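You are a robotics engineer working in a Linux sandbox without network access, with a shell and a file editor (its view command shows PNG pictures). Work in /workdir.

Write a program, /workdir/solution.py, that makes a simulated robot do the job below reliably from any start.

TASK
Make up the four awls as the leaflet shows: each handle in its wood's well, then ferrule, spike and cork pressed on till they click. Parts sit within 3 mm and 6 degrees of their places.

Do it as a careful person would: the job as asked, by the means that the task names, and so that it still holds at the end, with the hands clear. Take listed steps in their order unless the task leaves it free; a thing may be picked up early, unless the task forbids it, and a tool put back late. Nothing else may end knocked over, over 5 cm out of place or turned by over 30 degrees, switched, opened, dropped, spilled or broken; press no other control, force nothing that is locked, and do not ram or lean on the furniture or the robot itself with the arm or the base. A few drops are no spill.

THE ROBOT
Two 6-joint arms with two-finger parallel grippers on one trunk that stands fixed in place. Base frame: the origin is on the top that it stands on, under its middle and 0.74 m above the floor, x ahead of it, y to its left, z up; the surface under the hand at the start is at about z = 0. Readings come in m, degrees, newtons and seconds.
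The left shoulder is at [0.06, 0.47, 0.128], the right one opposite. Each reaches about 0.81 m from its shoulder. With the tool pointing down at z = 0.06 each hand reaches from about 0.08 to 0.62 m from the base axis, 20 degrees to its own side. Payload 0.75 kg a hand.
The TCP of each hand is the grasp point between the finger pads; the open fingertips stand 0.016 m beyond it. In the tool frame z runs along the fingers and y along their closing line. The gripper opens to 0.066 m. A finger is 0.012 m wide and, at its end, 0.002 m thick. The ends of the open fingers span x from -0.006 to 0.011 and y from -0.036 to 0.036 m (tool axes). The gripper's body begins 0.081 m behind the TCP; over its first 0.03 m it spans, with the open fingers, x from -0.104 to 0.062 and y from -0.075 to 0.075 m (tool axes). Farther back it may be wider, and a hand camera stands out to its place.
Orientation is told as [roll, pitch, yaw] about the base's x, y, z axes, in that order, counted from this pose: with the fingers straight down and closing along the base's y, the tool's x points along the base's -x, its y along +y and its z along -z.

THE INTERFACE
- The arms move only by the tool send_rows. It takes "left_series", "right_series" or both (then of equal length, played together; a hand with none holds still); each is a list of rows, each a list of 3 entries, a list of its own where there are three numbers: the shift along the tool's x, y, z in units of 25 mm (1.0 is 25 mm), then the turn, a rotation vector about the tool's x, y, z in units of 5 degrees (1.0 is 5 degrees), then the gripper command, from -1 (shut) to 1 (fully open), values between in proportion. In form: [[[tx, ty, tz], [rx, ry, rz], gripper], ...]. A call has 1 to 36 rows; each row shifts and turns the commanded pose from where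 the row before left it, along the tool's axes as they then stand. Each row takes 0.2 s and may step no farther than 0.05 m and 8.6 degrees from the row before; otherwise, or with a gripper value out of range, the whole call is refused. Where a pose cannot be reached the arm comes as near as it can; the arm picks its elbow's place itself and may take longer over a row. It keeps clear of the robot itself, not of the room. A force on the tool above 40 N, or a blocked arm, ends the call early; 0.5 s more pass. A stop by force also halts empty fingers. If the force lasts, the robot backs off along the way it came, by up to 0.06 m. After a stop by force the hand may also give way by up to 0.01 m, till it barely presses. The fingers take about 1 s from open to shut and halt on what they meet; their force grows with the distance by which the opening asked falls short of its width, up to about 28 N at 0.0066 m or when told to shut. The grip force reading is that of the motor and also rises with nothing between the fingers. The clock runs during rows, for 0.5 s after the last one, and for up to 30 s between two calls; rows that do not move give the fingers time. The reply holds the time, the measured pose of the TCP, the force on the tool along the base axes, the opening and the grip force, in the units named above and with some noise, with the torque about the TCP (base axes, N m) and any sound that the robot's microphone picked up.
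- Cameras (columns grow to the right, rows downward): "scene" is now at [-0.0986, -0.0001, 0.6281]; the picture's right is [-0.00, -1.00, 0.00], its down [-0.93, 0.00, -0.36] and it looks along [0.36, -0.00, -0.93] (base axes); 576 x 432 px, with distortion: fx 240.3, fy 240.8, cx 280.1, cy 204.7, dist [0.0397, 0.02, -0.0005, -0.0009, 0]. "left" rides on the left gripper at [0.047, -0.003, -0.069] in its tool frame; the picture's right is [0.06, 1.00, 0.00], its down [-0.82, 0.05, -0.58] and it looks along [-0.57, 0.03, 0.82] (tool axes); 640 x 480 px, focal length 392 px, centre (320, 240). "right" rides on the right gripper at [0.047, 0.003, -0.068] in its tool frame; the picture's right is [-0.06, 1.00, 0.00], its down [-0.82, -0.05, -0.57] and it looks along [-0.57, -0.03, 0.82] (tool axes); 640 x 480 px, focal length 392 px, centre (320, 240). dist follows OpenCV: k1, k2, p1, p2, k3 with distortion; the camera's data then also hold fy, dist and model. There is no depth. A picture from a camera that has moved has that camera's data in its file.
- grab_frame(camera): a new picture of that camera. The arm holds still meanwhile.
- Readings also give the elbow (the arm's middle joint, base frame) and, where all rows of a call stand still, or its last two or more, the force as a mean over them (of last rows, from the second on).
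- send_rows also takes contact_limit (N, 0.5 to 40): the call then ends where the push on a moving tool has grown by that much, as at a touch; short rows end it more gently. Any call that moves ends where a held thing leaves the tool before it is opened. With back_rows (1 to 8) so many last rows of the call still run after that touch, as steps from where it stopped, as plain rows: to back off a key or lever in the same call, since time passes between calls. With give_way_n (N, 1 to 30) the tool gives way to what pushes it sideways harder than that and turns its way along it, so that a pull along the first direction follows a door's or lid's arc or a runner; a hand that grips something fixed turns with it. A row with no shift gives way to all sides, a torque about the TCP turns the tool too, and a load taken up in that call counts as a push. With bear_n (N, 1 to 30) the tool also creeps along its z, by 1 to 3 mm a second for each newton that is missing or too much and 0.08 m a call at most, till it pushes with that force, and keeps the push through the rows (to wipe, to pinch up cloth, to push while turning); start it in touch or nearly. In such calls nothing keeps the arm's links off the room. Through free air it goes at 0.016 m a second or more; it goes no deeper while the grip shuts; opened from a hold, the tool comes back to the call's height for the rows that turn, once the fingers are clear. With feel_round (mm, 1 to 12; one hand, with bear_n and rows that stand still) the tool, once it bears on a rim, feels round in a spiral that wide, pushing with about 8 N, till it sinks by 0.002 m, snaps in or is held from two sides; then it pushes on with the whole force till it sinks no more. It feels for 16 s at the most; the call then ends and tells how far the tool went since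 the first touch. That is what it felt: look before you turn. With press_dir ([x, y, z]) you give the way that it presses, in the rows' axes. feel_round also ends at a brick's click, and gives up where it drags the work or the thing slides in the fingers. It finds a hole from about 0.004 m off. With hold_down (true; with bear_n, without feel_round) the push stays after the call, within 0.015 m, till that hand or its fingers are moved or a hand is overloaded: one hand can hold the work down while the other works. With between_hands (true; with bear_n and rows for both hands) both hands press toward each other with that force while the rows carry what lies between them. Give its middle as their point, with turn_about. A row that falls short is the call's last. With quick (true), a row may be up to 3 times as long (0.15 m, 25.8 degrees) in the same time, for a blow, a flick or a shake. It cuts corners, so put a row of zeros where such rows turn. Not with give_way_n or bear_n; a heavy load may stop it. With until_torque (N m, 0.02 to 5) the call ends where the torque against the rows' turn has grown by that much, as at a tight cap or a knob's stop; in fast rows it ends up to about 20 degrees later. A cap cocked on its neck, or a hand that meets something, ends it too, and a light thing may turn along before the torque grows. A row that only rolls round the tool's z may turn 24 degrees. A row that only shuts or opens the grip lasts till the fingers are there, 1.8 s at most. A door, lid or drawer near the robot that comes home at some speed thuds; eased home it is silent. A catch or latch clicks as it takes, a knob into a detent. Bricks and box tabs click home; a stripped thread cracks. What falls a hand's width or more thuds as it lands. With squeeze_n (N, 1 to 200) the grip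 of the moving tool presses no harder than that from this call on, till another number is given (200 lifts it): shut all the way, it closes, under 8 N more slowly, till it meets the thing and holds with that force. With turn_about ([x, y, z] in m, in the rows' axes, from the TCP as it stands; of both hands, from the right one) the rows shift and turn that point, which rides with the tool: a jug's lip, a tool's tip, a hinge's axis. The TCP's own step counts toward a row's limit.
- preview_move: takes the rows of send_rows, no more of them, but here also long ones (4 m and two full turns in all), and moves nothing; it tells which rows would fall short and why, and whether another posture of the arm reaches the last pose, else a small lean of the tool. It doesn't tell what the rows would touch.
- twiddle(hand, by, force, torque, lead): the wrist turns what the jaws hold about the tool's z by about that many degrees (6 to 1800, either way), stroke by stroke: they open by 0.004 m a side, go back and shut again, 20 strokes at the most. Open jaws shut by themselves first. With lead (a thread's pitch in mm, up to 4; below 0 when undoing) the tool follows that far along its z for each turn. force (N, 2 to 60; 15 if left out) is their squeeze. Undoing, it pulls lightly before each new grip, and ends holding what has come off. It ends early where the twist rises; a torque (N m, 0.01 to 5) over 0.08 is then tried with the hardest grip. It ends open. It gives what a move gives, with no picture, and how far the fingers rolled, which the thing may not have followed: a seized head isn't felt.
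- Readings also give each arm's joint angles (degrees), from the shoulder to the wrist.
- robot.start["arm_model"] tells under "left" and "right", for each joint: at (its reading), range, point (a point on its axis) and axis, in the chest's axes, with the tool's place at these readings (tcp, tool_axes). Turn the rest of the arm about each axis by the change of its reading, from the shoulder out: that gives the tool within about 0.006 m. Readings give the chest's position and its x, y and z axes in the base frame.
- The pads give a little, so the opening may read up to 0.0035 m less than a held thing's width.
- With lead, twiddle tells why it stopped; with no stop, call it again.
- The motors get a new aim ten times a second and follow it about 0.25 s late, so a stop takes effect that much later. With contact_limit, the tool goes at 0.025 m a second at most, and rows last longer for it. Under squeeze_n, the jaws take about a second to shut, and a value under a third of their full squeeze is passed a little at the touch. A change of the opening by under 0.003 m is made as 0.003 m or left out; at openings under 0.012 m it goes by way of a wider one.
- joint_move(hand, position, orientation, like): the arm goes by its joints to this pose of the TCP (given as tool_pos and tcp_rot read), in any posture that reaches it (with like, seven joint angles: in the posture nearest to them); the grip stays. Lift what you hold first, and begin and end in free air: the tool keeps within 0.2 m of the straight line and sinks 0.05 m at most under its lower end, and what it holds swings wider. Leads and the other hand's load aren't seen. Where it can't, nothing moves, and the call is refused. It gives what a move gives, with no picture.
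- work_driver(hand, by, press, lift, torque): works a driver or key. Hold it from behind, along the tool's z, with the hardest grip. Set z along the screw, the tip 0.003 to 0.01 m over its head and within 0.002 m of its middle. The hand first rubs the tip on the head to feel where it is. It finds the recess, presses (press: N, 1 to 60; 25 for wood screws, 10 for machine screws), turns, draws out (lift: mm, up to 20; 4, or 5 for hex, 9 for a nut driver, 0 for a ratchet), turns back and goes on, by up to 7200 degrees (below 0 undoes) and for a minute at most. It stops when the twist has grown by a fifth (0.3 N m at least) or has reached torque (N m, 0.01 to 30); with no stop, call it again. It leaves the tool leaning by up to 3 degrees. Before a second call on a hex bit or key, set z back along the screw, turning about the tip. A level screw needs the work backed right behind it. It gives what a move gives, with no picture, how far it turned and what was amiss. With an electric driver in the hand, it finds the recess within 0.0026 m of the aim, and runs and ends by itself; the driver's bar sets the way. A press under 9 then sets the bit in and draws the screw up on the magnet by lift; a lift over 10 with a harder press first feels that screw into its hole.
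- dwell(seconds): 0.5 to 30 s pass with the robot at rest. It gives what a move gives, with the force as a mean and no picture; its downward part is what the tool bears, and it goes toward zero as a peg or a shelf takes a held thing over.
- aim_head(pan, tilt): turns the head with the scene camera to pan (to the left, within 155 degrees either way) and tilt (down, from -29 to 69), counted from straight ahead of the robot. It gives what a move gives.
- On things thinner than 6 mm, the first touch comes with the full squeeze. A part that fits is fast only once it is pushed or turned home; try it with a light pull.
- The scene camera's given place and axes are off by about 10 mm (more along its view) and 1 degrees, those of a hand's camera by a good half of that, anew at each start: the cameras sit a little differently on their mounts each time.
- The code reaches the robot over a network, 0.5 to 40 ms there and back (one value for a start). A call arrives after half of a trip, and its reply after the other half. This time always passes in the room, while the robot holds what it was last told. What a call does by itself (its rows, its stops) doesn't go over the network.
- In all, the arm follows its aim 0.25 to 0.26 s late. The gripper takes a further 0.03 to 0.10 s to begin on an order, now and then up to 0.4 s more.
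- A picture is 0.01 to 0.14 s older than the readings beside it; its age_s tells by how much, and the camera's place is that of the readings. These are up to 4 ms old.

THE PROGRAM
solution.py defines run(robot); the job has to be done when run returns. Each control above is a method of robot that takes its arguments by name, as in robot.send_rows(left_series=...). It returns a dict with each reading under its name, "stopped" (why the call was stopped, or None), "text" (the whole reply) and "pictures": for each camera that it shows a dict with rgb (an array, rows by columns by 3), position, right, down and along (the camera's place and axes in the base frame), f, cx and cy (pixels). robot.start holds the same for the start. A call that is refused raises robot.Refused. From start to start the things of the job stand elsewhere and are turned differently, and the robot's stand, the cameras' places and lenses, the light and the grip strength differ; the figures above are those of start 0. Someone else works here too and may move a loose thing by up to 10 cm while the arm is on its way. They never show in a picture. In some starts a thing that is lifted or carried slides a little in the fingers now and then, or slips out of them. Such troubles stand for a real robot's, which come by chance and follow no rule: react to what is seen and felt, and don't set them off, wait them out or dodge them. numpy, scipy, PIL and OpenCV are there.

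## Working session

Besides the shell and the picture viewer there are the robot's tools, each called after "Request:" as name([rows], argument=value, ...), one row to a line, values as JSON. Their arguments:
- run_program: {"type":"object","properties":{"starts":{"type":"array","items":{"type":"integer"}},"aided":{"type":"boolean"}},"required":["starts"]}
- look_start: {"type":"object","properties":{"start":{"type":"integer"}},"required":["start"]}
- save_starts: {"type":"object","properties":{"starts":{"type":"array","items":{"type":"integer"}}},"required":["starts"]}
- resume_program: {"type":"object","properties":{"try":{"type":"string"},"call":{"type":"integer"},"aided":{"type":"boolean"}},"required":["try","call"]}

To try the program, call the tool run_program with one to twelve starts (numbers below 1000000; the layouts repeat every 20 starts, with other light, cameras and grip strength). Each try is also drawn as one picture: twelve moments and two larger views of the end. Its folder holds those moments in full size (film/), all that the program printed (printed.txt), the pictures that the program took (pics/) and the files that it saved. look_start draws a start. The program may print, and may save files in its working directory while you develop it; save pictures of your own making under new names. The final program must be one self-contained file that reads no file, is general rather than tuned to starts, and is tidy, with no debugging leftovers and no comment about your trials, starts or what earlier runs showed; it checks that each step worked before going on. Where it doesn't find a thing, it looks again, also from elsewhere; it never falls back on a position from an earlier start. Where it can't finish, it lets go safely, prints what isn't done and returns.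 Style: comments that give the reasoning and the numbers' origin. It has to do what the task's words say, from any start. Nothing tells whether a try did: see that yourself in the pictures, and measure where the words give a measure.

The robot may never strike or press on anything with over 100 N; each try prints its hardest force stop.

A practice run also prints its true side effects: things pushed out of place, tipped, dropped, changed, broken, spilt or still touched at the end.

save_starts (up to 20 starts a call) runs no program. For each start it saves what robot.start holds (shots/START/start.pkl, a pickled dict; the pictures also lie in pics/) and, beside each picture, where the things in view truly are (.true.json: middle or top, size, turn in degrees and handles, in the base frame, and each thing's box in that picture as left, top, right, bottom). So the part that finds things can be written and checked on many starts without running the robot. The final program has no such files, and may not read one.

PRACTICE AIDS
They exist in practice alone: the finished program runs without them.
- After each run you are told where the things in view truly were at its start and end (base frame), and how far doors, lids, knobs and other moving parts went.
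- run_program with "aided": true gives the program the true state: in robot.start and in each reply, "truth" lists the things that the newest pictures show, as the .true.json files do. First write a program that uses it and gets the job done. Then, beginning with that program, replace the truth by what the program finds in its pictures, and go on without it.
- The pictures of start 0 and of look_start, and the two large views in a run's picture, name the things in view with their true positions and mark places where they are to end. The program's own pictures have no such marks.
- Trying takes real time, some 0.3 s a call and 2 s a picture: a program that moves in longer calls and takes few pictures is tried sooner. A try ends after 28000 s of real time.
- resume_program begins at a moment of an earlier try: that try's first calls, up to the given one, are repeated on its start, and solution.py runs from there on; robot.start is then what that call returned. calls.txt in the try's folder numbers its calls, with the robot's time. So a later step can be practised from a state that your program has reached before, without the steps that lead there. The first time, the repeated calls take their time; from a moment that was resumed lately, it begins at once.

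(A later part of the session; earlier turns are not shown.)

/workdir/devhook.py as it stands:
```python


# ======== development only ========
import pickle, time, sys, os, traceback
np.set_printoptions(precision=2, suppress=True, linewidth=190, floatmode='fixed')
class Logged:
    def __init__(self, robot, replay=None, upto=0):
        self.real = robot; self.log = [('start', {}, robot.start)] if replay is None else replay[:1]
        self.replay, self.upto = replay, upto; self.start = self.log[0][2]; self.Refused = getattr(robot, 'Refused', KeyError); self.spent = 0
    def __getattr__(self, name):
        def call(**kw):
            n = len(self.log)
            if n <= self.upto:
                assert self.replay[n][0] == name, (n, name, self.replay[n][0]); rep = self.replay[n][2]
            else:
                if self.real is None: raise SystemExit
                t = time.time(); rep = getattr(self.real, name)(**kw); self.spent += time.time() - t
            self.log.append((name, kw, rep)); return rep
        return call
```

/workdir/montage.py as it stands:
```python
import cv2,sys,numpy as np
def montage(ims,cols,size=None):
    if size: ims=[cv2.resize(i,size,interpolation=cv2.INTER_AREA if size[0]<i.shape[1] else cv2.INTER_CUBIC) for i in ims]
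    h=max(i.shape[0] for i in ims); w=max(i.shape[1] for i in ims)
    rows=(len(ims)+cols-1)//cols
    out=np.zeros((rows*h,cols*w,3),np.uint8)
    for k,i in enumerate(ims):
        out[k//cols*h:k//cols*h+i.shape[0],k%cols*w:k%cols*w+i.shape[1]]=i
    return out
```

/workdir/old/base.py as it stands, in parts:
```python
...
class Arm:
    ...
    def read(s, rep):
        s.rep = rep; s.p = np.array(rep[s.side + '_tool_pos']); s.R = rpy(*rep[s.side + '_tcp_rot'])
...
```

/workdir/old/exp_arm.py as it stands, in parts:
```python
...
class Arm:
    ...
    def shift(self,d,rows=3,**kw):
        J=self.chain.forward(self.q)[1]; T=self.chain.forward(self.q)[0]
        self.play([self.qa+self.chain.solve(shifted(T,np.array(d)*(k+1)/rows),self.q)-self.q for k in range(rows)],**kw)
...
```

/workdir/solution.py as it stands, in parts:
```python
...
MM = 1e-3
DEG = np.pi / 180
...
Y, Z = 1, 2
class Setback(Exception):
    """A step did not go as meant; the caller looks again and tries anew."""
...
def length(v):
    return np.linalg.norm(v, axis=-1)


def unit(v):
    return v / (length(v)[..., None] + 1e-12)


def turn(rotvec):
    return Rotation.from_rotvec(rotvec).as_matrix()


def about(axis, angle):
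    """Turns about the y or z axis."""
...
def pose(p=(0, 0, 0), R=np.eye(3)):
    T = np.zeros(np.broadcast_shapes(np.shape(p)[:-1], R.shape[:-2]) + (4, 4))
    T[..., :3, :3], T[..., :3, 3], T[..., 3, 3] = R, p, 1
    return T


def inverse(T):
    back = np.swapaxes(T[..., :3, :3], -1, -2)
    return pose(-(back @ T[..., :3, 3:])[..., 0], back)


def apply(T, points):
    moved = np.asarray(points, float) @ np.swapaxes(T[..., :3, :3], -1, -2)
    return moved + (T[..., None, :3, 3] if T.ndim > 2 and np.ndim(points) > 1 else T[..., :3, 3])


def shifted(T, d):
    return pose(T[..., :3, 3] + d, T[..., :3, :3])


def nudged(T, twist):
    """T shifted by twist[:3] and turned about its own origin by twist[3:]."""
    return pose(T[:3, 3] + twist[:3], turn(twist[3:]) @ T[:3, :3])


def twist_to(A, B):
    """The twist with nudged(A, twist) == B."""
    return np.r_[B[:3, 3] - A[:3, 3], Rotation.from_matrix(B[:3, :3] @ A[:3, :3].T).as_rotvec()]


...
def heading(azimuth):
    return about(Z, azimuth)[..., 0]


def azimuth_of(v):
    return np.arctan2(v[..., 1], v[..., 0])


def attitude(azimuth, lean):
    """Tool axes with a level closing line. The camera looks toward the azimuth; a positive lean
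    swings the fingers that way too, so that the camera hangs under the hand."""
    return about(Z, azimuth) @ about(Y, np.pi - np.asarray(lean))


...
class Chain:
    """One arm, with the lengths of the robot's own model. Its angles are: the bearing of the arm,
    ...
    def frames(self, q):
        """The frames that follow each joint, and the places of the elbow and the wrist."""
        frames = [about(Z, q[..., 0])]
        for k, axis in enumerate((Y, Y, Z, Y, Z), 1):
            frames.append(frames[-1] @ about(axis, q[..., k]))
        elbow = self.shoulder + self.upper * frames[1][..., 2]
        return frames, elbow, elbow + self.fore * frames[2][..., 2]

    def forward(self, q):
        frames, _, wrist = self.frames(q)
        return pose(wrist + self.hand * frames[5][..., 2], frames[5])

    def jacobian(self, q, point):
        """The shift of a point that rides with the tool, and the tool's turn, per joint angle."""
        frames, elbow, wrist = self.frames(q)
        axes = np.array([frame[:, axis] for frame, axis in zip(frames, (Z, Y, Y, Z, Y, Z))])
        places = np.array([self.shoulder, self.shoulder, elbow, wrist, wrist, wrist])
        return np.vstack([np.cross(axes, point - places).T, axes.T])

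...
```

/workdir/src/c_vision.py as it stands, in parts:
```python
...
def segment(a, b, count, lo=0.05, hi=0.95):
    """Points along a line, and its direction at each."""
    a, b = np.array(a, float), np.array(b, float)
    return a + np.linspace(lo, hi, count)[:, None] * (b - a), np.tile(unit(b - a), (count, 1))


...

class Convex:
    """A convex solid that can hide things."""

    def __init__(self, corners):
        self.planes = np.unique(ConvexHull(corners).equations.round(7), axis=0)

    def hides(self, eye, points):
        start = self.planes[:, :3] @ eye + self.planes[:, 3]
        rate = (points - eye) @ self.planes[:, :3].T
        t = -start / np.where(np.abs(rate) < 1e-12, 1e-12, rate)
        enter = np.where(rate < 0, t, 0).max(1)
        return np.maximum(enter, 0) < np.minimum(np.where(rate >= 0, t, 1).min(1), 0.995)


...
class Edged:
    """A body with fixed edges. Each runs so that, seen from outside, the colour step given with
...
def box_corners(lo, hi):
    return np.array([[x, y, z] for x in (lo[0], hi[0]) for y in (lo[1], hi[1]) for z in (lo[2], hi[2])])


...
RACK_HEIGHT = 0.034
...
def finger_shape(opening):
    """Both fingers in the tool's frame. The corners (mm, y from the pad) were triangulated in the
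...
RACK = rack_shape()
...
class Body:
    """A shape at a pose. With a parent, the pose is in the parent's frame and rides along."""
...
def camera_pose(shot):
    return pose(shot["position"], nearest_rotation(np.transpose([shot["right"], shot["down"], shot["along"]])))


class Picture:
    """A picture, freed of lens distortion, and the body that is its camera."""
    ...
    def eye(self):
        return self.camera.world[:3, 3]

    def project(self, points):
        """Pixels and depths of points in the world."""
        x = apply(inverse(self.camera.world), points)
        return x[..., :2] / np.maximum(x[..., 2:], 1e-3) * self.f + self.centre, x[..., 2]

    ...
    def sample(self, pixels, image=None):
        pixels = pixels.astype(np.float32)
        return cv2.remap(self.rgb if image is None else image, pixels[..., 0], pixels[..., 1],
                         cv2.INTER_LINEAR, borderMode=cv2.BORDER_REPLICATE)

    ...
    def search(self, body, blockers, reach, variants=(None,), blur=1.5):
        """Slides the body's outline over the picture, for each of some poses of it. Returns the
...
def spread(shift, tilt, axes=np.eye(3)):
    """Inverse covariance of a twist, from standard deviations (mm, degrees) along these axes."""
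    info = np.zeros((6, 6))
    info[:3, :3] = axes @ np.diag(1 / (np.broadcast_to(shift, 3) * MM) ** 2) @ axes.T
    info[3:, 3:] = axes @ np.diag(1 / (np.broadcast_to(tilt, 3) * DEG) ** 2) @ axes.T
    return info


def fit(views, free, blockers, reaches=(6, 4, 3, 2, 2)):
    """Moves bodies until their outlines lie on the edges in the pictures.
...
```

Request:
run_program(starts=[14], aided=true)

```text
start 14: the program ran to its end; ended at 86 s after 54 calls; force stops 0; side effects: none; picture: runs/019_start14/film.png
truly, at the start (base frame, m): blackwood handle middle [0.318, 0.258, 0.04], turned 23.0 degrees; boxwood handle middle [0.452, -0.081, 0.04], turned 9.0 degrees; padauk handle middle [0.384, 0.182, 0.04], turned -139.0 degrees; purpleheart handle middle [0.284, 0.419, 0.04], turned 128.0 degrees; brass ferrule middle [0.426, -0.018, 0.007], turned 155.0 degrees; steel spike middle [0.328, -0.255, 0.052], turned 60.0 degrees; cork guard middle [0.137, -0.123, 0.008], turned -175.0 degrees; brass ferrule middle [0.445, 0.06, 0.007], turned -117.0 degrees; steel spike middle [0.308, -0.289, 0.052], turned 60.0 degrees; cork guard middle [0.492, -0.193, 0.008], turned -19.0 degrees; brass ferrule middle [0.16, 0.096, 0.007], turned -131.0 degrees; steel spike middle [0.288, -0.324, 0.052], turned 60.0 degrees; cork guard middle [0.469, -0.132, 0.008], turned -29.0 degrees; brass ferrule middle [0.483, 0.133, 0.007], turned 49.0 degrees; steel spike middle [0.268, -0.358, 0.052], turned 60.0 degrees; cork guard middle [0.555, -0.385, 0.008], turned 123.0 degrees
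truly, at the end (base frame, m): blackwood handle middle [0.318, 0.258, 0.04], turned 23.0 degrees; boxwood handle middle [0.452, -0.081, 0.04], turned 9.0 degrees; padauk handle middle [0.384, 0.182, 0.04], turned -139.0 degrees; purpleheart handle middle [0.284, 0.419, 0.04], turned 128.0 degrees; brass ferrule middle [0.426, -0.018, 0.007], turned 155.0 degrees; steel spike middle [0.328, -0.255, 0.052], turned 60.0 degrees; cork guard middle [0.137, -0.123, 0.008], turned -175.0 degrees; brass ferrule middle [0.445, 0.06, 0.007], turned -117.0 degrees; steel spike middle [0.308, -0.289, 0.052], turned 60.0 degrees; cork guard middle [0.492, -0.193, 0.008], turned -19.0 degrees; brass ferrule middle [0.16, 0.096, 0.007], turned -131.0 degrees; steel spike middle [0.288, -0.324, 0.052], turned 60.0 degrees; cork guard middle [0.469, -0.132, 0.008], turned -29.0 degrees; brass ferrule middle [0.483, 0.133, 0.007], turned 49.0 degrees; steel spike middle [0.268, -0.358, 0.052], turned 60.0 degrees; cork guard middle [0.555, -0.385, 0.008], turned 123.0 degrees
joint_move err [ 0.26 -1.04  0.17 -0.05 -0.15  0.25]
ramp tan 0.3 rad [-0.73 -1.06 -1.00 -1.01 -1.08 -1.16 -1.16 -1.11 -1.11 -1.14] tan [0.22 0.76 0.84 1.76 1.82 1.89 1.89 1.32 1.32 0.82] z [-4.50 -5.00]
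ramp tan 0.6 rad [-1.52 -1.39 -1.39 -1.39 -1.27 -1.21 -1.22 -1.15 -1.15 -1.22] tan [1.14 1.30 1.30 1.30 2.37 2.45 1.81 1.75 0.96 0.11] z [-5.00 -4.90]
ramp tan 1.0 rad [-1.25 -0.79 -1.03 -1.17 -1.00 -0.62 -0.95 -1.19 -1.25 -1.25] tan [0.53 0.92 1.26 2.03 3.32 3.00 2.76 1.39 1.31 0.53] z [-5.00 -5.50]
ramp wrist 0.6 rad [-1.20 -0.20 -0.20 -0.07  1.08  1.07  0.98 -0.05 -1.03 -1.16] tan [0.75 1.47 1.47 1.63 2.22 2.37 1.79 1.34 1.26 0.32] z [-5.50 -5.60]
ramp wrist 1.0 rad [-1.20  0.18 -0.39  0.19  1.28  1.25  0.92 -0.02 -0.99 -1.13] tan [ 0.75  1.15  1.24  1.93  2.45  1.95  0.79  1.06 -0.09 -0.10] z [-5.60 -5.90]
spent 52.05871772766113 55
```

```bash
cd /workdir && python3 - <<'EOF'
s=open('src/c_vision.py').read()
s=s.replace('''class Convex:
    """A convex solid that can hide things."""

    def __init__(self, corners):
        self.planes = np.unique(ConvexHull(corners).equations.round(7), axis=0)
''','''class Convex:
    """A convex solid that can hide things and be run into."""

    def __init__(self, corners):
        self.corners = np.asarray(corners, float)
        self.planes = np.unique(ConvexHull(corners).equations.round(7), axis=0)

    def distance(self, points):
        """Exact before a face, too small off an edge, and so on the safe side."""
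        return np.max([points @ plane[:3] + plane[3] for plane in self.planes], axis=0)
''')
open('src/c_vision.py','w').write(s)
EOF
cat > src/d_arm.py <<'EOF'


# ---------------------------------------------------------------- calibration and arm motion

class Calibration:
    """A Kalman filter for what the readings get wrong. Per arm it holds an offset for each joint and
    a small twist of the tool, and then the place and turn of the rack, which is screwed down and so
    serves as the target in every picture that shows it."""

    # The hand is said to be 2 to 6 degrees off; most of that is in the wrist.
    ARM_DOUBT = np.r_[np.radians([1.2, 0.5, 0.6, 3, 2.5, 2.5]), [0.5 * MM] * 3, [0.35 * DEG] * 3]
    RACK_DOUBT = np.r_[0.02, 0.02, 0.001, 2 * DEG]
    # What constant offsets leave unexplained in a single posture.
    POSTURE_DOUBT = np.r_[[0.4 * MM] * 3, [0.12 * DEG] * 3]

    def __init__(self):
        self.x = np.r_[np.zeros(26), RACK_HEIGHT, 0]
        self.P = np.diag(np.r_[self.ARM_DOUBT, self.ARM_DOUBT, self.RACK_DOUBT] ** 2)
        self.rack = Body(RACK, np.eye(4))

    def place_rack(self, T):
        self.x[[24, 25, 27]] = *T[:2, 3], azimuth_of(T[:3, 0])
        self.rack.T = pose(self.x[24:27], about(Z, self.x[27]))

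    def update(self, arm, picture, blockers):
        """Fits the rack in a hand's picture and learns from it. Tells whether the rack was seen."""
        rack, hand = self.rack.T, arm.hand.T
        arm_to_rack = np.eye(6)  # carries a twist about the TCP over to the rack's origin
        arm_to_rack[:3, 3:] = np.cross(np.eye(3), rack[:3, 3] - hand[:3, 3]).T
        H = np.zeros((6, 28))
        H[:3, 24:27], H[5, 27] = np.eye(3), 1
        H[:, arm.slot] = -arm_to_rack @ np.c_[arm.chain.jacobian(arm.q + arm.errors[:6], hand[:3, 3]), np.kron(np.eye(2), hand[:3, :3])]
        S = H @ self.P @ H.T + arm_to_rack @ np.diag(self.POSTURE_DOUBT ** 2) @ arm_to_rack.T
        seen, reaches = Body(RACK, rack), (7, 5, 3, 2, 2)
        if np.sqrt(S.diagonal()[:3].max()) > 2 * MM:
            ray = unit(rack[:3, 3] - picture.eye)
            guesses = [nudged(rack, np.r_[ray * depth * MM, 0, 0, yaw * DEG]) for depth in (-15, 0, 15) for yaw in (-4, 0, 4)]
            seen.T, reaches = picture.search(seen, blockers, 70, guesses, blur=4)[1], (14, 10) + reaches
        [(share, count)], C = fit([(picture, seen)], [(seen, rack, np.linalg.inv(S))], blockers, reaches)
        miss = twist_to(rack, seen.T)
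        if share < 0.75 or count < 60:
            return False
        K = self.P @ H.T @ np.linalg.inv(S)
        self.x += K @ miss
        self.P -= K @ (S - C) @ K.T
        self.rack.T = pose(self.x[24:27], about(Z, self.x[27]))
        # What remains belongs to this posture: the hand takes it up until it next travels.
        arm.correct(self.rack.T @ inverse(seen.T) @ hand)
        return True


class Arm:
    """One arm. Angles (q) are as the motors read them; poses are where the hand truly is."""

    # The wrist keeps 22 degrees from its singularity. Beyond 74 degrees toward the other shoulder
    # the upper arm meets the trunk, and with the elbow bent by less than 26 the height is unsteady.
    LOW, HIGH = np.radians([[-74, -50, 26, -165, 22, -165], [100, 75, 135, 165, 120, 165]])
    # How far the command leads each joint while that turns up or down (friction and weight). These
    # are first guesses; every free move measures them anew.
    LEAD = np.radians([[0.15, -0.2, 0.1, 0.15, 0.15, 0.15], [-0.15, -2.0, -0.85, -0.15, -0.2, -0.15]])
    STIFFNESS = np.array([43, 265, 227, 78, 37, 10.4])  # of the joints, N m per radian
    WIDEST = 0.066

    def __init__(self, robot, side, calibration):
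        self.robot, self.side, self.calibration = robot, side, calibration
        self.outward = 1 if side == "left" else -1
        self.slot = slice(0, 12) if side == "left" else slice(12, 24)
        self.chain = Chain(robot.start["arm_model"][side], np.array(robot.start["chest position"]))
        self.hand, self.local, self.held = Body(None, np.eye(4)), np.eye(4), None
        self.lead, self.grip, self.in_step = self.LEAD.copy(), 1.0, False
        self.take(robot.start)
        self.aim, self.sent = self.chain.forward(self.q), self.q
        self.mount = inverse(self.aim) @ camera_pose(robot.start["pictures"][side])
        self.camera = Body(None, self.mount, self.hand)

    # ---- where it is

    @property
    def errors(self):
        return self.calibration.x[self.slot]

    @property
    def tool(self):
        return pose(self.errors[6:9], turn(self.errors[9:])) @ self.local

    def pose_at(self, q):
        return self.chain.forward(q + self.errors[:6]) @ self.tool

    def solve(self, T):
        return self.chain.solve(T @ inverse(self.tool)) - self.errors[:6]

    def spare(self, q):
        """How far the angles are inside their limits; below zero, they are outside."""
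        q = q * [self.outward, 1, 1, 1, 1, 1]
        return np.minimum(q - self.LOW, self.HIGH - q)

    def correct(self, T):
        """Takes T as the hand's true pose in this posture; None goes back to the calibration."""
        self.local = np.eye(4)
        if T is not None:
            self.local = inverse(self.pose_at(self.q)) @ T
        self.hand.T = self.pose_at(self.q)

    def take(self, reply):
        R = Rotation.from_euler("xyz", reply[self.side + "_tcp_rot"], degrees=True).as_matrix() @ attitude(0, 0)
        self.q = self.chain.solve(pose(reply[self.side + "_tool_pos"], R))
        self.opening, self.heard = reply[self.side + "_opening"], reply.get("heard") or ""
        self.hand.T, self.hand.shape = self.pose_at(self.q), finger_shape(self.opening)

    def picture(self):
        shot = self.robot.grab_frame(camera=self.side)["pictures"][self.side]
        self.q = self.chain.solve(camera_pose(shot) @ inverse(self.mount))  # the joints creep between calls
        self.hand.T = self.pose_at(self.q)
        return Picture(shot, self.camera)

    def find_fingers(self, picture):
        """Shifts the camera on its mount until the fingers are where the picture shows them."""
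        fingers = Body(self.hand.shape, self.hand.T)
        self.camera.T = self.mount
        ray = unit(fingers.T[:3, 3] - picture.eye)
        seen = picture.search(fingers, [], 60, [shifted(fingers.T, ray * k * MM) for k in range(-18, 19, 3)], blur=2.5)[1]
        self.camera.world = self.hand.T @ inverse(seen) @ self.camera.world
        [(share, _)], _ = fit([(picture, self.hand)], [(self.camera, self.hand.T @ self.mount, spread(6, 0.4))], [], (8, 5, 3, 2, 2))
        return share > 0.8

    # ---- how it moves

    def send(self, commands, **options):
        """One row for each set of commanded angles. A stop or a row that falls short is a setback."""
        for first in range(0, len(commands), 36):
            rows, aim = [], self.aim
            for T in self.chain.forward(np.array(commands[first:first + 36])):
                step = (twist_to(aim, T).reshape(2, 3) @ aim[:3, :3] / [[0.025], [5 * DEG]]).round(7)
                rows.append([*step.tolist(), self.grip])
                aim = T
            reply = self.robot.send_rows(**{self.side + "_series": rows}, **options)
            self.take(reply)
            if reply["stopped"] or "out of reach" in reply["text"]:
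                self.aim, self.sent, self.in_step = self.chain.forward(self.q), self.q, False
                raise Setback(reply["stopped"] or "a pose was out of reach")
            self.aim = aim
        self.sent = commands[-1]

    def leverage(self, q):
        """The shoulder's load, and its friction with it, grows as the arm reaches out."""
        scale = np.ones(6)
        scale[1] = (length((self.chain.frames(q)[2] - self.chain.shoulder)[:2]) + 0.1) / 0.5
        return scale

    def follow(self, path, free=True, fine=False):
        """Goes through these angles. Each joint is led by its friction while it moves. At the end the
        command returns to the middle of the friction's band, where the joint does not creep on."""
        begin, commands, way = self.q, [], np.zeros(6)
        for before, q in zip([begin, *path], path):
            way = np.where(np.abs(q - before) > 0.004 * DEG, np.sign(q - before), way)
            commands.append(q + self.leverage(q) * (self.lead.mean(0) + way * (self.lead[0] - self.lead[1]) / 2))
        edge, rest = commands[-1], path[-1] + self.leverage(path[-1]) * self.lead.mean(0)
        commands = np.array(commands + [edge, edge, rest])
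        if fine:  # the robot ignores steps of about a millimetre, unless the tool also turns a little
            commands[-3::-2, 5] -= 1 * DEG
        self.send(commands)
        moved = np.flatnonzero((self.q - begin) * way > 0.3 * DEG) if free else []
        for j in moved:
            row = int(way[j] < 0)
            self.lead[row, j] += 0.6 * ((edge - self.q)[j] / self.leverage(self.q)[j] - self.lead[row, j])

    def swing(self, corners):
        """Straight lines in joint space, in rows of at most 30 mm and 6 degrees, halting at each corner."""
        path = []
        for a, b in zip([self.q, *corners], corners):
            T = self.chain.forward(np.linspace(a, b, 21))
            steps = np.array([length(twist_to(A, B).reshape(2, 3)) for A, B in zip(T, T[1:])])
            rows = int(20 * (steps / [0.03, 6 * DEG]).max()) + 2
            path += [*np.linspace(a, b, rows + 1)[1:], b]
        self.follow(path[:-1])

    def slide(self, goal, free=True, step=0.008):
        """A straight line to a pose, or by a shift."""
        begin = self.hand.T
        twist = np.r_[goal, 0, 0, 0] if np.ndim(goal) == 1 else twist_to(begin, goal)
        rows = int(max(length(twist[:3]) / step, length(twist[3:]) / (4 * DEG))) + 2
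        path = self.solve(np.array([nudged(begin, twist * k / rows) for k in range(1, rows + 1)]))
        if self.spare(path[-1]).min() < min(-8 * DEG, self.spare(self.q).min() - 2 * DEG):
            raise Setback("a pose was beyond the joints' limits")
        self.follow(path, free, fine=True)

    def nudge(self, point, shift, joints, free=True):
        """Shifts a point that rides with the hand by a few joints only; friction holds the others."""
        J = self.chain.jacobian(self.q + self.errors[:6], point)[:3]
        step = np.zeros(6)
        step[joints] = np.linalg.lstsq(J[:, joints], shift, rcond=None)[0]
        self.follow(self.q + step * np.linspace(0, 1, 3 + int(length(shift) / 0.003))[1:, None], free, fine=True)

    def set_opening(self, width):
        self.grip = float(np.clip(2 * width / self.WIDEST - 1, -1, 1))
        self.send([self.sent] * 2)

    def get_in_step(self):
        """Rows count from the commanded pose, which is not told; a joint move sets it to a known one."""
        self.sent = self.q + self.leverage(self.q) * self.lead.mean(0)
        self.aim = self.chain.forward(self.sent)
        angles = Rotation.from_matrix(self.aim[:3, :3] @ attitude(0, 0)).as_euler("xyz", degrees=True)
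        self.take(self.robot.joint_move(hand=self.side, position=self.aim[:3, 3].tolist(), orientation=angles.tolist()))
        self.in_step = True
EOF
cat > src/e_room.py <<'EOF'


# ---------------------------------------------------------------- obstacles and paths

def edge_points(corners, pairs, spacing):
    return np.vstack([segment(corners[a], corners[b], int(length(corners[a] - corners[b]) / spacing) + 2, 0, 1)[0]
                      for a, b in pairs])


BOX_EDGES = [(a, a + bit) for bit in (1, 2, 4) for a in range(8) if not a & bit]
# The gripper's body as the robot's description gives it, taken 70 mm deep.
PALM = Convex(box_corners((-0.104, -0.075, -0.151), (0.062, 0.075, -0.081)))
PALM_POINTS = np.unique(edge_points(PALM.corners, BOX_EDGES, 0.035).round(5), axis=0)
# A finger as a wedge from its tip to the body; y counts from the pad.
FINGER = Convex(np.array([[x, y, z] for xs, ys, z in (((-3, 9), (0, 2), 16.4), ((-38, 28), (0, 44), -81))
                          for x in xs for y in ys]) * MM)
FINGER_POINTS = np.unique(edge_points(FINGER.corners, [(0, 4), (1, 5), (2, 6), (3, 7)], 0.012).round(5), axis=0)


class Room:
    """Everything that an arm can run into: solids (bodies made of convex pieces) and balls."""

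    def __init__(self, arms, solids, parts):
        self.arms, self.solids, self.parts = arms, solids, parts

    @staticmethod
    def links(arm, q):
        """Balls along the forearm and the wrist: centres and radii."""
        _, elbow, wrist = arm.chain.frames(q + arm.errors[:6])
        centres = [elbow + (wrist - elbow) * k for k in np.linspace(0, 1, 7)] + [apply(arm.pose_at(q), [0, 0, -0.16])]
        return np.stack(centres, -2), np.full(8, 0.055)

    def balls(self, arm, skip):
        """The head's mast, the arms' bases, the other arm and the parts, as (x, y, z, radius)."""
        balls = [[-0.13 * z, 0, z, 0.06] for z in np.arange(0, 0.6, 0.06)]
        for other in self.arms:
            balls += [[*other.chain.shoulder[:2], z, 0.095] for z in (0.03, 0.12)]
            if other is not arm:
                balls += [*np.column_stack(self.links(other, other.q)), [*apply(other.hand.T, [-0.02, 0, -0.08]), 0.14]]
        for part in self.parts:
            if part not in skip and part is not arm.held:
                balls += [*part.balls(part.world)]
        return np.array(balls)

    def clearance(self, arm, q, opening, skip=(), landing=False):
        """The least distance between the arm, at each of these angles, and anything but skip. The palm
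        counts as 5 mm larger. When landing, the fingertips and the load may near the table."""
        T, balls = arm.pose_at(q), self.balls(arm, skip)
        fingers = np.vstack([(FINGER_POINTS + [0, opening / 2, 0]) * [1, side, 1] for side in (1, -1)])
        own = [np.c_[fingers, np.zeros(len(fingers))], np.c_[PALM_POINTS, np.full(len(PALM_POINTS), 5 * MM)]]
        load = arm.held.balls(arm.held.T) if arm.held and not landing else np.zeros((0, 4))
        own = np.vstack([*own, load])
        centres, radii = self.links(arm, q)
        points, radii = np.concatenate([apply(T, own[:, :3]), centres], 1), np.r_[own[:, 3], radii]
        gaps = [(points[..., 2] - radii)[:, len(fingers) if landing else 0:]]
        for body in self.solids:
            if body not in skip:
                local = apply(inverse(body.world), points)
                gaps += [solid.distance(local) - radii for solid in body.shape.solids]
        rounded = slice(len(own) - len(load), None)
        between = length(points[:, rounded, None] - balls[:, :3]) - radii[rounded, None] - balls[:, 3]
        local = apply(inverse(T), balls[:, :3])
        local[..., 1] = np.abs(local[..., 1])
        gaps += [between.min(1), PALM.distance(local) - balls[:, 3] - 5 * MM,
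                 FINGER.distance(local - [0, opening / 2, 0]) - balls[:, 3]]
        return np.min([gap.min(1) for gap in gaps], axis=0)

    def route(self, arm, goal):
        """Corners of a path to the goal angles. Swinging the shoulder back lifts the hand nearly straight
        up and is possible in any posture, so paths rise that way, cross over and come down again."""
        def raised(q, angle):
            return q - np.array([0, min(angle * DEG, q[1] - arm.LOW[1]), 0, 0, 0, 0])

        def tightness(corners):
            """By how much the path falls short of 25 mm clearance, or of what its ends allow."""
            q = np.vstack([np.linspace(a, b, int(np.abs(b - a).max() / (1.5 * DEG)) + 2) for a, b in zip(corners, corners[1:])])
            gap, tcp = self.clearance(arm, q, arm.opening), arm.chain.forward(q)[:, :3, 3]
            wanted = np.minimum(gap[0] + 0.15 * length(tcp - tcp[0]), gap[-1] + 0.15 * length(tcp - tcp[-1]))
            return (np.minimum(wanted, 0.025) - gap).max()

        rises = sorted(((a, b) for a in (0, 6, 13, 22, 34) for b in (0, 6, 13, 22, 34)), key=sum)
        routes = [[raised(arm.q, a), raised(goal, b)] for a, b in rises]
        drawn_in = [np.r_[q[0], np.radians([-25, 110]), (arm.q[3:] + goal[3:]) / 2] for q in (arm.q, goal)]
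        routes += [[raised(arm.q, a), *drawn_in, raised(goal, b)] for a, b in rises if a and b]
        best = None
        for corners in routes:
            corners = [arm.q] + [b for a, b in zip([arm.q, *corners], [*corners, goal]) if np.abs(b - a).max() > 1e-6]
            short = tightness(corners) if len(corners) > 1 else 0
            if best is None or short < best[0] - 1 * MM:
                best = short, corners[1:]
            if short < 2 * MM:
                break
        if best[0] > 12 * MM:
            raise Setback("there was no free path")
        return best[1]

    def travel(self, arm, goal):
        """Takes the hand to a pose by a free path, after the other arm has made way."""
        for other in self.arms:
            if other is not arm and np.abs(other.q - self.home(other)).max() > 8 * DEG:
                self.park(other)
        arm.correct(None)
        arm.swing(self.route(arm, arm.solve(goal)) or [arm.q])

    @staticmethod
    def home(arm):
        """Drawn in before its own shoulder, clear of the other arm's work and of the head's view."""
        return arm.chain.solve(pose(arm.chain.shoulder + [0.2, 0, 0.14], attitude(0, 0)))

    def park(self, arm):
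        arm.correct(None)
        arm.swing(self.route(arm, self.home(arm)) or [arm.q])
        if not arm.in_step:
            arm.get_in_step()
EOF
cat > e3.py <<'EOF'
LEAFLET = Edged([(segment((0,-.21,0),(0,.21,0),10),(1,1,1))],[Convex([(x,y,z) for x,z in((0,0),(0.0965,0.265),(0.193,0)) for y in(-.45,.45)])])
def find_rack(pic):
    S=0.002; X,Y=np.meshgrid(np.arange(0.6,0.05,-S),np.arange(0.45,-0.45,-S),indexing='ij')
    l=np.log(pic.sample(pic.project(np.stack([X,Y,X*0+0.032],-1))[0])+8); mat=np.median(l.reshape(-1,3),0); l-=mat
    w=(np.clip((l[...,0]-l[...,1])/0.4,0,1)*np.clip(l[...,0]/0.6,0,1)).astype('f4')
    def box(L,W,a,ring):
        n=int(L/S)+40|1; y,x=np.mgrid[:n,:n]-n//2; u=(x*np.cos(a)-y*np.sin(a))*S; v=(x*np.sin(a)+y*np.cos(a))*S
        i=(abs(u)<L/2)&(abs(v)<W/2); o=(abs(u)<L/2+ring)&(abs(v)<W/2+ring)&~i
        return (i/i.sum()-o/o.sum()).astype('f4')
    sc,(u,v),t=max(cv2.minMaxLoc(cv2.filter2D(w,-1,box(0.29,0.08,np.radians(t),0.02)))[1::2]+(t,) for t in np.arange(-12,12.1,2))
    print('rack',sc,X[v,u],Y[v,u],t); return pose([X[v,u]+0.008,Y[v,u],0.034],about(Z,t*DEG))
PICS=[]
def keep(arm,pic,tag,robot):
    rep=robot.log[-1][2]; PICS.append(dict(tag=tag,side=arm.side,shot=rep['pictures'][arm.side],truth=rep.get('truth'),q=arm.q,hand=arm.hand.T,cam=arm.camera.T,opening=arm.opening,rack=arm.calibration.rack.T))
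def view(room,arm,tgt,dist,az,lean):
    g=np.array([(a,l,d,y) for a in range(-30,31,10) for l in(-10,-5,0,5,10) for d in(0,.03,.06) for y in(0,.04,.08)],float)
    R=attitude((az+g[:,0])*DEG,(lean+g[:,1])*DEG); c=arm.camera.T
    aimray=unit(c[:3,2]+0.25*c[:3,1]*-1)
    T=pose(tgt+np.c_[0*g[:,3],arm.outward*g[:,3],0*g[:,3]]-(R@aimray)*(dist+g[:,2:3])-R@c[:3,3],R); q=arm.solve(T)
    cost=np.abs(g)@[1/20,1/10,1/0.06,1/0.06]+100*(arm.spare(q).min(1)<3*DEG)+100*((room.clearance(arm,q,0.066)<0.04)|(T[:,2,3]<0.16))
    return T[cost.argmin()] if cost.min()<100 else None
def run(robot):
  robot=Logged(robot); t0=time.time()
  try:
    cal=Calibration(); arms=[Arm(robot,s,cal) for s in('left','right')]; room=Room(arms,[],[])
    for a in arms:
        p=a.hand.T[:3,3]; a.slide(a.chain.shoulder+0.24*heading(a.q[0])+[0,0,0.15]-p,free=False,step=0.03); a.get_in_step(); a.swing([room.home(a)])
    robot.aim_head(pan=0,tilt=60); rep=robot.grab_frame(camera='scene'); shot=rep['pictures']['scene']; PICS.append(dict(tag='scene',shot=shot,truth=rep.get('truth')))
    cal.place_rack(find_rack(Picture(shot,Body(None,camera_pose(shot)))))
    room.solids+=[cal.rack,Body(LEAFLET,cal.rack.T@pose([0.09,0,-0.034]))]
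    for a in arms:
        sg=a.outward; print(a.side,'fingers',a.find_fingers(a.picture()),twist_to(a.mount,a.camera.T)*[1e3,1e3,1e3,57,57,57])
        for az,lean,d,dy in((50,0,0.24,0.04),(5,0,0.24,0.05),(90,10,0.24,0.02),(55,35,0.3,0.0),(20,-25,0.24,0.05),(0,30,0.3,0.05)):
            T=view(room,a,apply(cal.rack.T,[-0.01,sg*dy,0]),d,-sg*az,lean)
            if T is None: print('no view',az,lean); continue
            room.travel(a,T); e=twist_to(T,a.hand.T)[:3]*1e3; pic=a.picture(); H=a.hand.T; ok=cal.update(a,pic,[a.hand]); keep(a,pic,'cal',robot)
            print(ok,'err',e,'inn',twist_to(H,a.hand.T)*[1e3,1e3,1e3,57,57,57],'local',twist_to(np.eye(4),a.local)*[1e3,1e3,1e3,57,57,57])
        for x,y,az,lean in((0.12,0.2,-45,-10),(0.22,0.12,-70,-10),(0.3,0.15,-20,-15),(0.28,0.33,-10,-10),(0.2,0.35,-90,-25),(0.24,0.12,-150,-10)):
            T=pose([x,sg*y,0.27],attitude(sg*az*DEG,lean*DEG)); q=a.solve(T)
            if a.spare(q).min()<0 or room.clearance(a,q[None],0.066)[0]<0.03: print('skip',x,y); continue
            room.travel(a,T); pic=a.picture(); H=a.hand.T; ok=cal.update(a,pic,[a.hand]); keep(a,pic,'survey',robot)
            print(ok,'inn',twist_to(H,a.hand.T)*[1e3,1e3,1e3,57,57,57])
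        print(np.degrees(a.lead).ravel(),np.degrees(a.errors[:6]))
    room.park(arms[1])
  finally:
    pickle.dump((PICS,cal.x),open('pics.pkl','wb')); print('spent',robot.spent,time.time()-t0,len(robot.log)); print(' '*2000)
EOF
cat src/[a-e]_*.py devhook.py e3.py > solution.py; python3 -c "import solution"
```

```text
(no output)
```

Request:
run_program(starts=[2], aided=true)

```text
start 2: the program ran to its end; ended at 88 s after 46 calls; force stops 0; side effects: none; picture: runs/020_start2/film.png
truly, at the start (base frame, m): blackwood handle middle [0.162, 0.32, 0.04], turned -168.0 degrees; boxwood handle middle [0.313, 0.064, 0.04], turned -12.0 degrees; padauk handle middle [0.095, 0.012, 0.04], turned -90.0 degrees; purpleheart handle middle [0.002, 0.2, 0.04], turned -27.0 degrees; brass ferrule middle [0.282, -0.105, 0.007], turned -31.0 degrees; steel spike middle [0.311, -0.225, 0.052], turned 91.0 degrees; cork guard middle [0.32, 0.008, 0.008], turned 112.0 degrees; brass ferrule middle [0.271, 0.216, 0.007], turned -88.0 degrees; steel spike middle [0.312, -0.265, 0.052], turned 91.0 degrees; cork guard middle [0.218, -0.412, 0.008], turned 157.0 degrees; brass ferrule middle [0.09, -0.072, 0.007], turned 120.0 degrees; steel spike middle [0.312, -0.305, 0.052], turned 91.0 degrees; cork guard middle [0.302, -0.167, 0.008], turned -133.0 degrees; brass ferrule middle [0.176, 0.173, 0.007], turned -180.0 degrees; steel spike middle [0.313, -0.345, 0.052], turned 91.0 degrees; cork guard middle [0.238, -0.191, 0.008], turned 171.0 degrees
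truly, at the end (base frame, m): blackwood handle middle [0.162, 0.32, 0.04], turned -168.0 degrees; boxwood handle middle [0.313, 0.064, 0.04], turned -12.0 degrees; padauk handle middle [0.095, 0.012, 0.04], turned -90.0 degrees; purpleheart handle middle [0.002, 0.2, 0.04], turned -27.0 degrees; brass ferrule middle [0.282, -0.105, 0.007], turned -31.0 degrees; steel spike middle [0.311, -0.225, 0.052], turned 91.0 degrees; cork guard middle [0.32, 0.008, 0.008], turned 112.0 degrees; brass ferrule middle [0.271, 0.216, 0.007], turned -88.0 degrees; steel spike middle [0.312, -0.265, 0.052], turned 91.0 degrees; cork guard middle [0.218, -0.412, 0.008], turned 157.0 degrees; brass ferrule middle [0.09, -0.072, 0.007], turned 120.0 degrees; steel spike middle [0.312, -0.305, 0.052], turned 91.0 degrees; cork guard middle [0.302, -0.167, 0.008], turned -133.0 degrees; brass ferrule middle [0.176, 0.173, 0.007], turned -180.0 degrees; steel spike middle [0.313, -0.345, 0.052], turned 91.0 degrees; cork guard middle [0.238, -0.191, 0.008], turned 171.0 degrees
e err [ 1.98 -0.24 -1.63] inn [-0.11  0.10 -0.02  0.03  0.05 -0.08] local [ 0.05  0.08 -0.03 -0.04  0.02  0.03]
no view 0 30
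True inn [ 0.00  0.10 -0.16 -0.01 -0.01  0.06]
True inn [-0.10  0.09 -0.24  0.05  0.09  0.02]
skip 0.3 0.15
skip 0.28 0.33
True inn [ 0.05  0.53  0.11  0.16 -0.12 -0.06]
True inn [-0.03 -0.26 -0.12 -0.11  0.01 -0.02]
[ 0.33 -0.12  0.02  0.13  0.32  0.47 -0.02 -2.13 -0.69 -0.23 -0.14 -0.22] [ 0.16 -0.10  0.27 -0.43  0.83  0.26]
spent 72.43891048431396 74.73836016654968 47
```

```bash
cd /workdir && cut -c1-200 runs/020_start2/printed.txt | head -34; cat > sheet.py <<'EOF'
import pickle,sys
from montage import *
P,x=pickle.load(open(sys.argv[1]+'/pics.pkl','rb')); ims=[]
for k,e in enumerate(P):
    im=e['shot']['rgb'][:,:,::-1]; im=(im if e['tag']=='scene' else im[::-1,::-1]).copy(); cv2.putText(im,'%d %s'%(k,e['tag']),(5,45),0,1.5,(0,255,255),3); ims.append(im)
cv2.imwrite('v/sheet.png',montage(ims,5,(400,300)))
EOF
python3 sheet.py runs/020_start2
```

```text
rack 0.6098971962928772 0.22199999999999964 -0.018000000000000405 0.0
left fingers True [ 2.97  1.11  2.40 -0.49 -0.11 -0.39]
True err [-0.52 -0.67  3.23] inn [-1.40  2.79  1.11  0.53  0.91  0.16] local [ 0.01  0.06  0.23 -0.00  0.00 -0.01]
True err [-0.24 -1.41 -1.93] inn [ 0.91  1.20  0.27  0.11 -0.04 -0.05] local [-0.10 -0.10 -0.04 -0.02 -0.01 -0.04]
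True err [ 0.53 -0.33 -3.55] inn [-1.86  0.63 -0.53  0.06  0.12 -0.15] local [ 0.23 -0.03  0.18  0.01  0.02 -0.01]
True err [-0.87  0.47 -1.57] inn [ 0.54  0.00  0.17  0.02 -0.03 -0.05] local [-0.06 -0.07 -0.00  0.01  0.01 -0.00]
True err [-0.04  1.41  0.33] inn [ 0.07 -0.06  0.03  0.05  0.03  0.13] local [-0.04 -0.07 -0.05 -0.01  0.03 -0.05]
no view 0 30
skip 0.12 0.2
True inn [ 0.15 -0.05 -0.27 -0.03 -0.02  0.05]
skip 0.3 0.15
skip 0.28 0.33
True inn [ 0.03 -0.26 -0.19  0.00 -0.07  0.07]
True inn [ 0.21  0.09 -0.17  0.05 -0.10  0.06]
[ 0.01  0.21  0.12  0.12  0.28  0.14 -0.14 -2.06 -1.18 -0.18  0.04 -0.22] [ 0.38 -0.33  0.21 -0.61  1.14  0.27]
right fingers True [-0.09  0.61 -0.64  0.43  0.12 -0.14]
True err [ 1.51 -3.90  2.00] inn [ 1.36 -3.40 -1.39 -0.82 -0.33  0.28] local [ 0.02 -0.06 -0.03  0.00 -0.01 -0.00]
True err [ 1.27  1.62 -5.57] inn [-1.36 -0.36  1.07 -0.22  0.23 -0.14] local [-0.03 -0.00 -0.07  0.02  0.02  0.05]
True err [-0.03  1.47 -0.68] inn [-1.23 -0.60 -0.49 -0.10  0.20 -0.04] local [ 0.28  0.15  0.20 -0.04  0.02  0.01]
True err [-0.14  1.27 -0.94] inn [ 0.12 -0.12 -0.02 -0.05  0.03  0.05] local [ 0.01 -0.17 -0.04  0.00  0.02 -0.05]
True err [ 1.98 -0.24 -1.63] inn [-0.11  0.10 -0.02  0.03  0.05 -0.08] local [ 0.05  0.08 -0.03 -0.04  0.02  0.03]
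no view 0 30
True inn [ 0.00  0.10 -0.16 -0.01 -0.01  0.06]
True inn [-0.10  0.09 -0.24  0.05  0.09  0.02]
skip 0.3 0.15
skip 0.28 0.33
True inn [ 0.05  0.53  0.11  0.16 -0.12 -0.06]
True inn [-0.03 -0.26 -0.12 -0.11  0.01 -0.02]
[ 0.33 -0.12  0.02  0.13  0.32  0.47 -0.02 -2.13 -0.69 -0.23 -0.14 -0.22] [ 0.16 -0.10  0.27 -0.43  0.83  0.26]
spent 72.43891048431396 74.73836016654968 47
                                                                                                                                                                                                        
```

View /workdir/v/sheet.png

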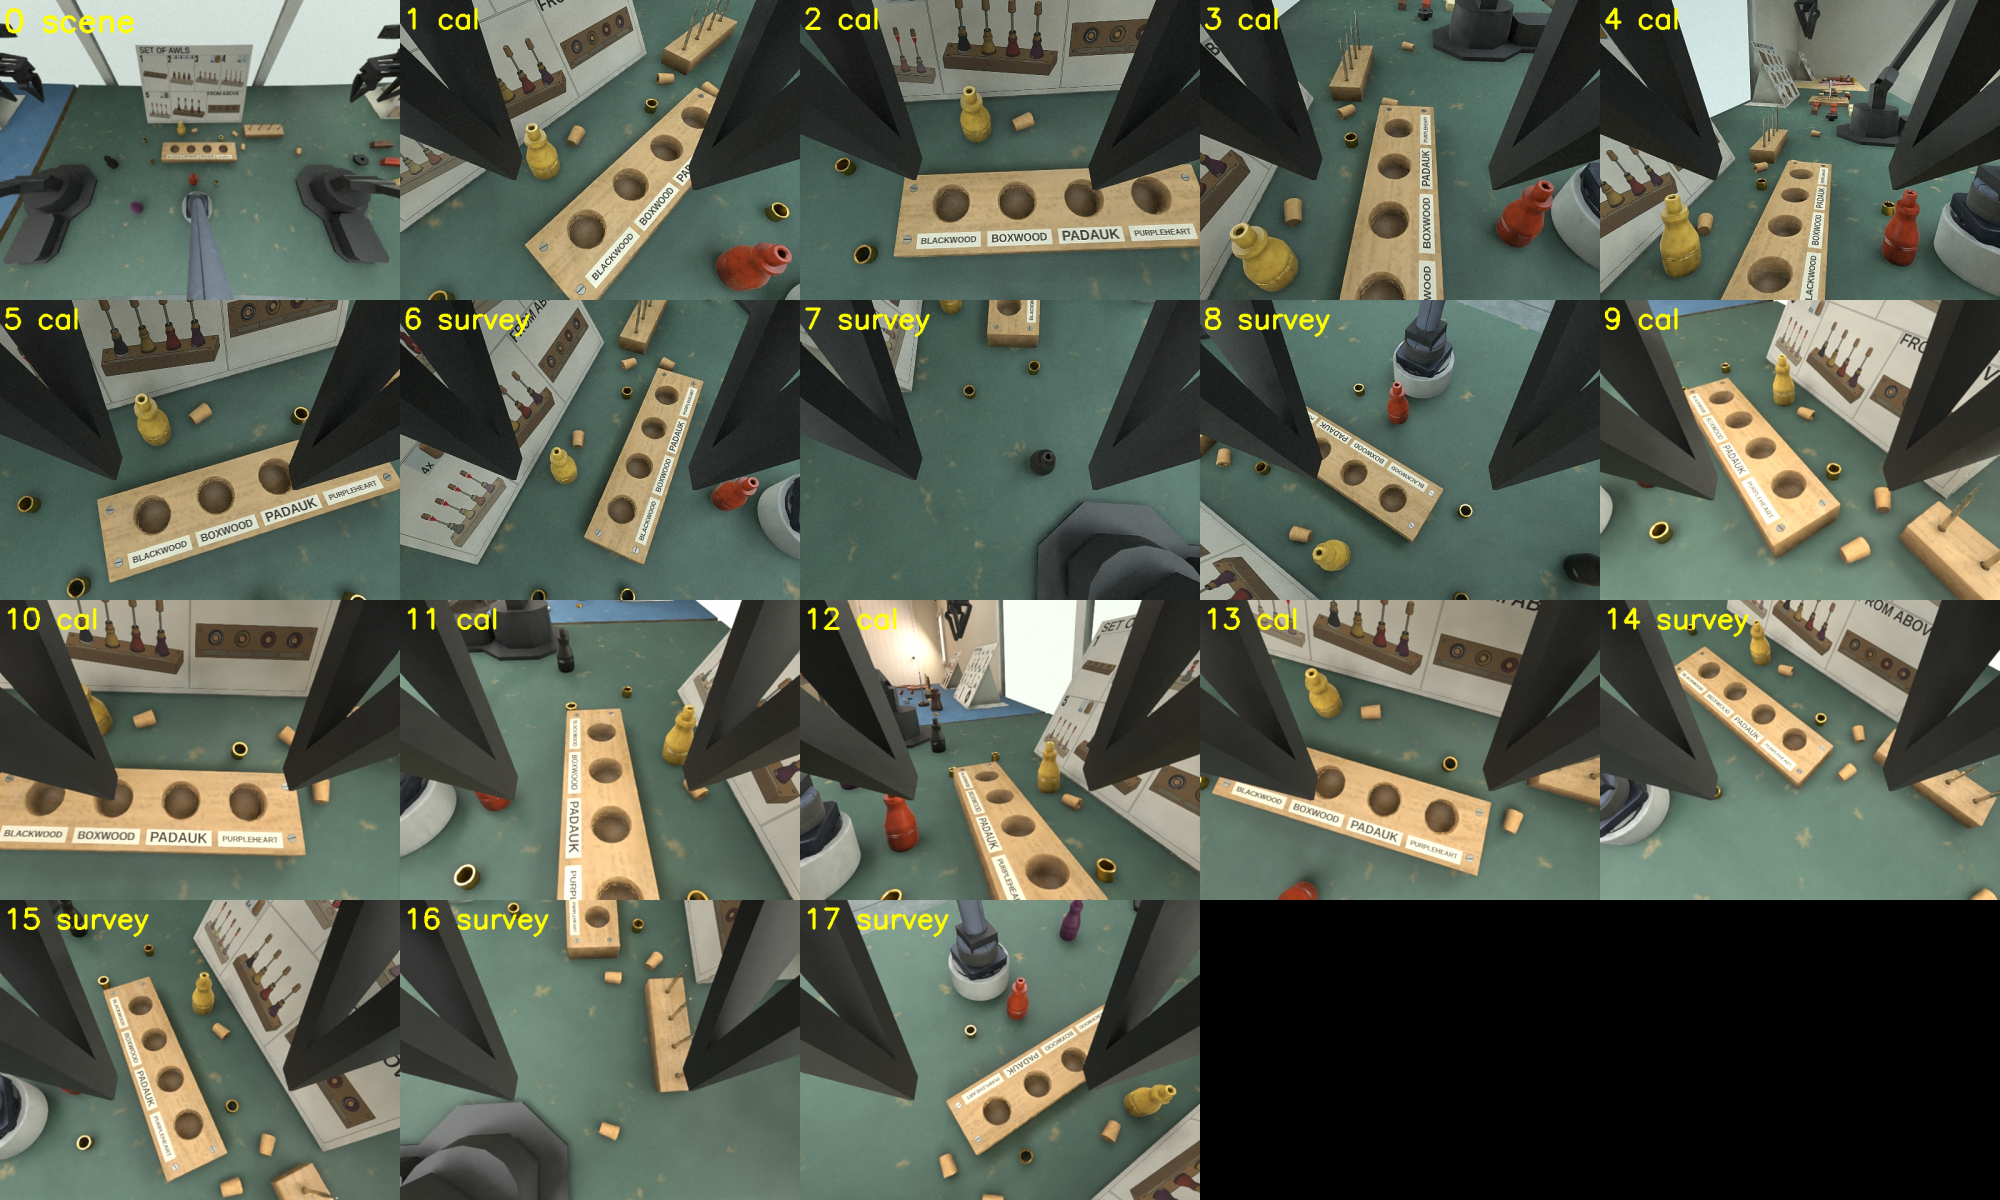

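```bash
cd /workdir && sed -i "s/' '\*2000/' '*2700/" e3.py && cat src/[a-e]_*.py devhook.py e3.py > solution.py
```

```text
(no output)
```

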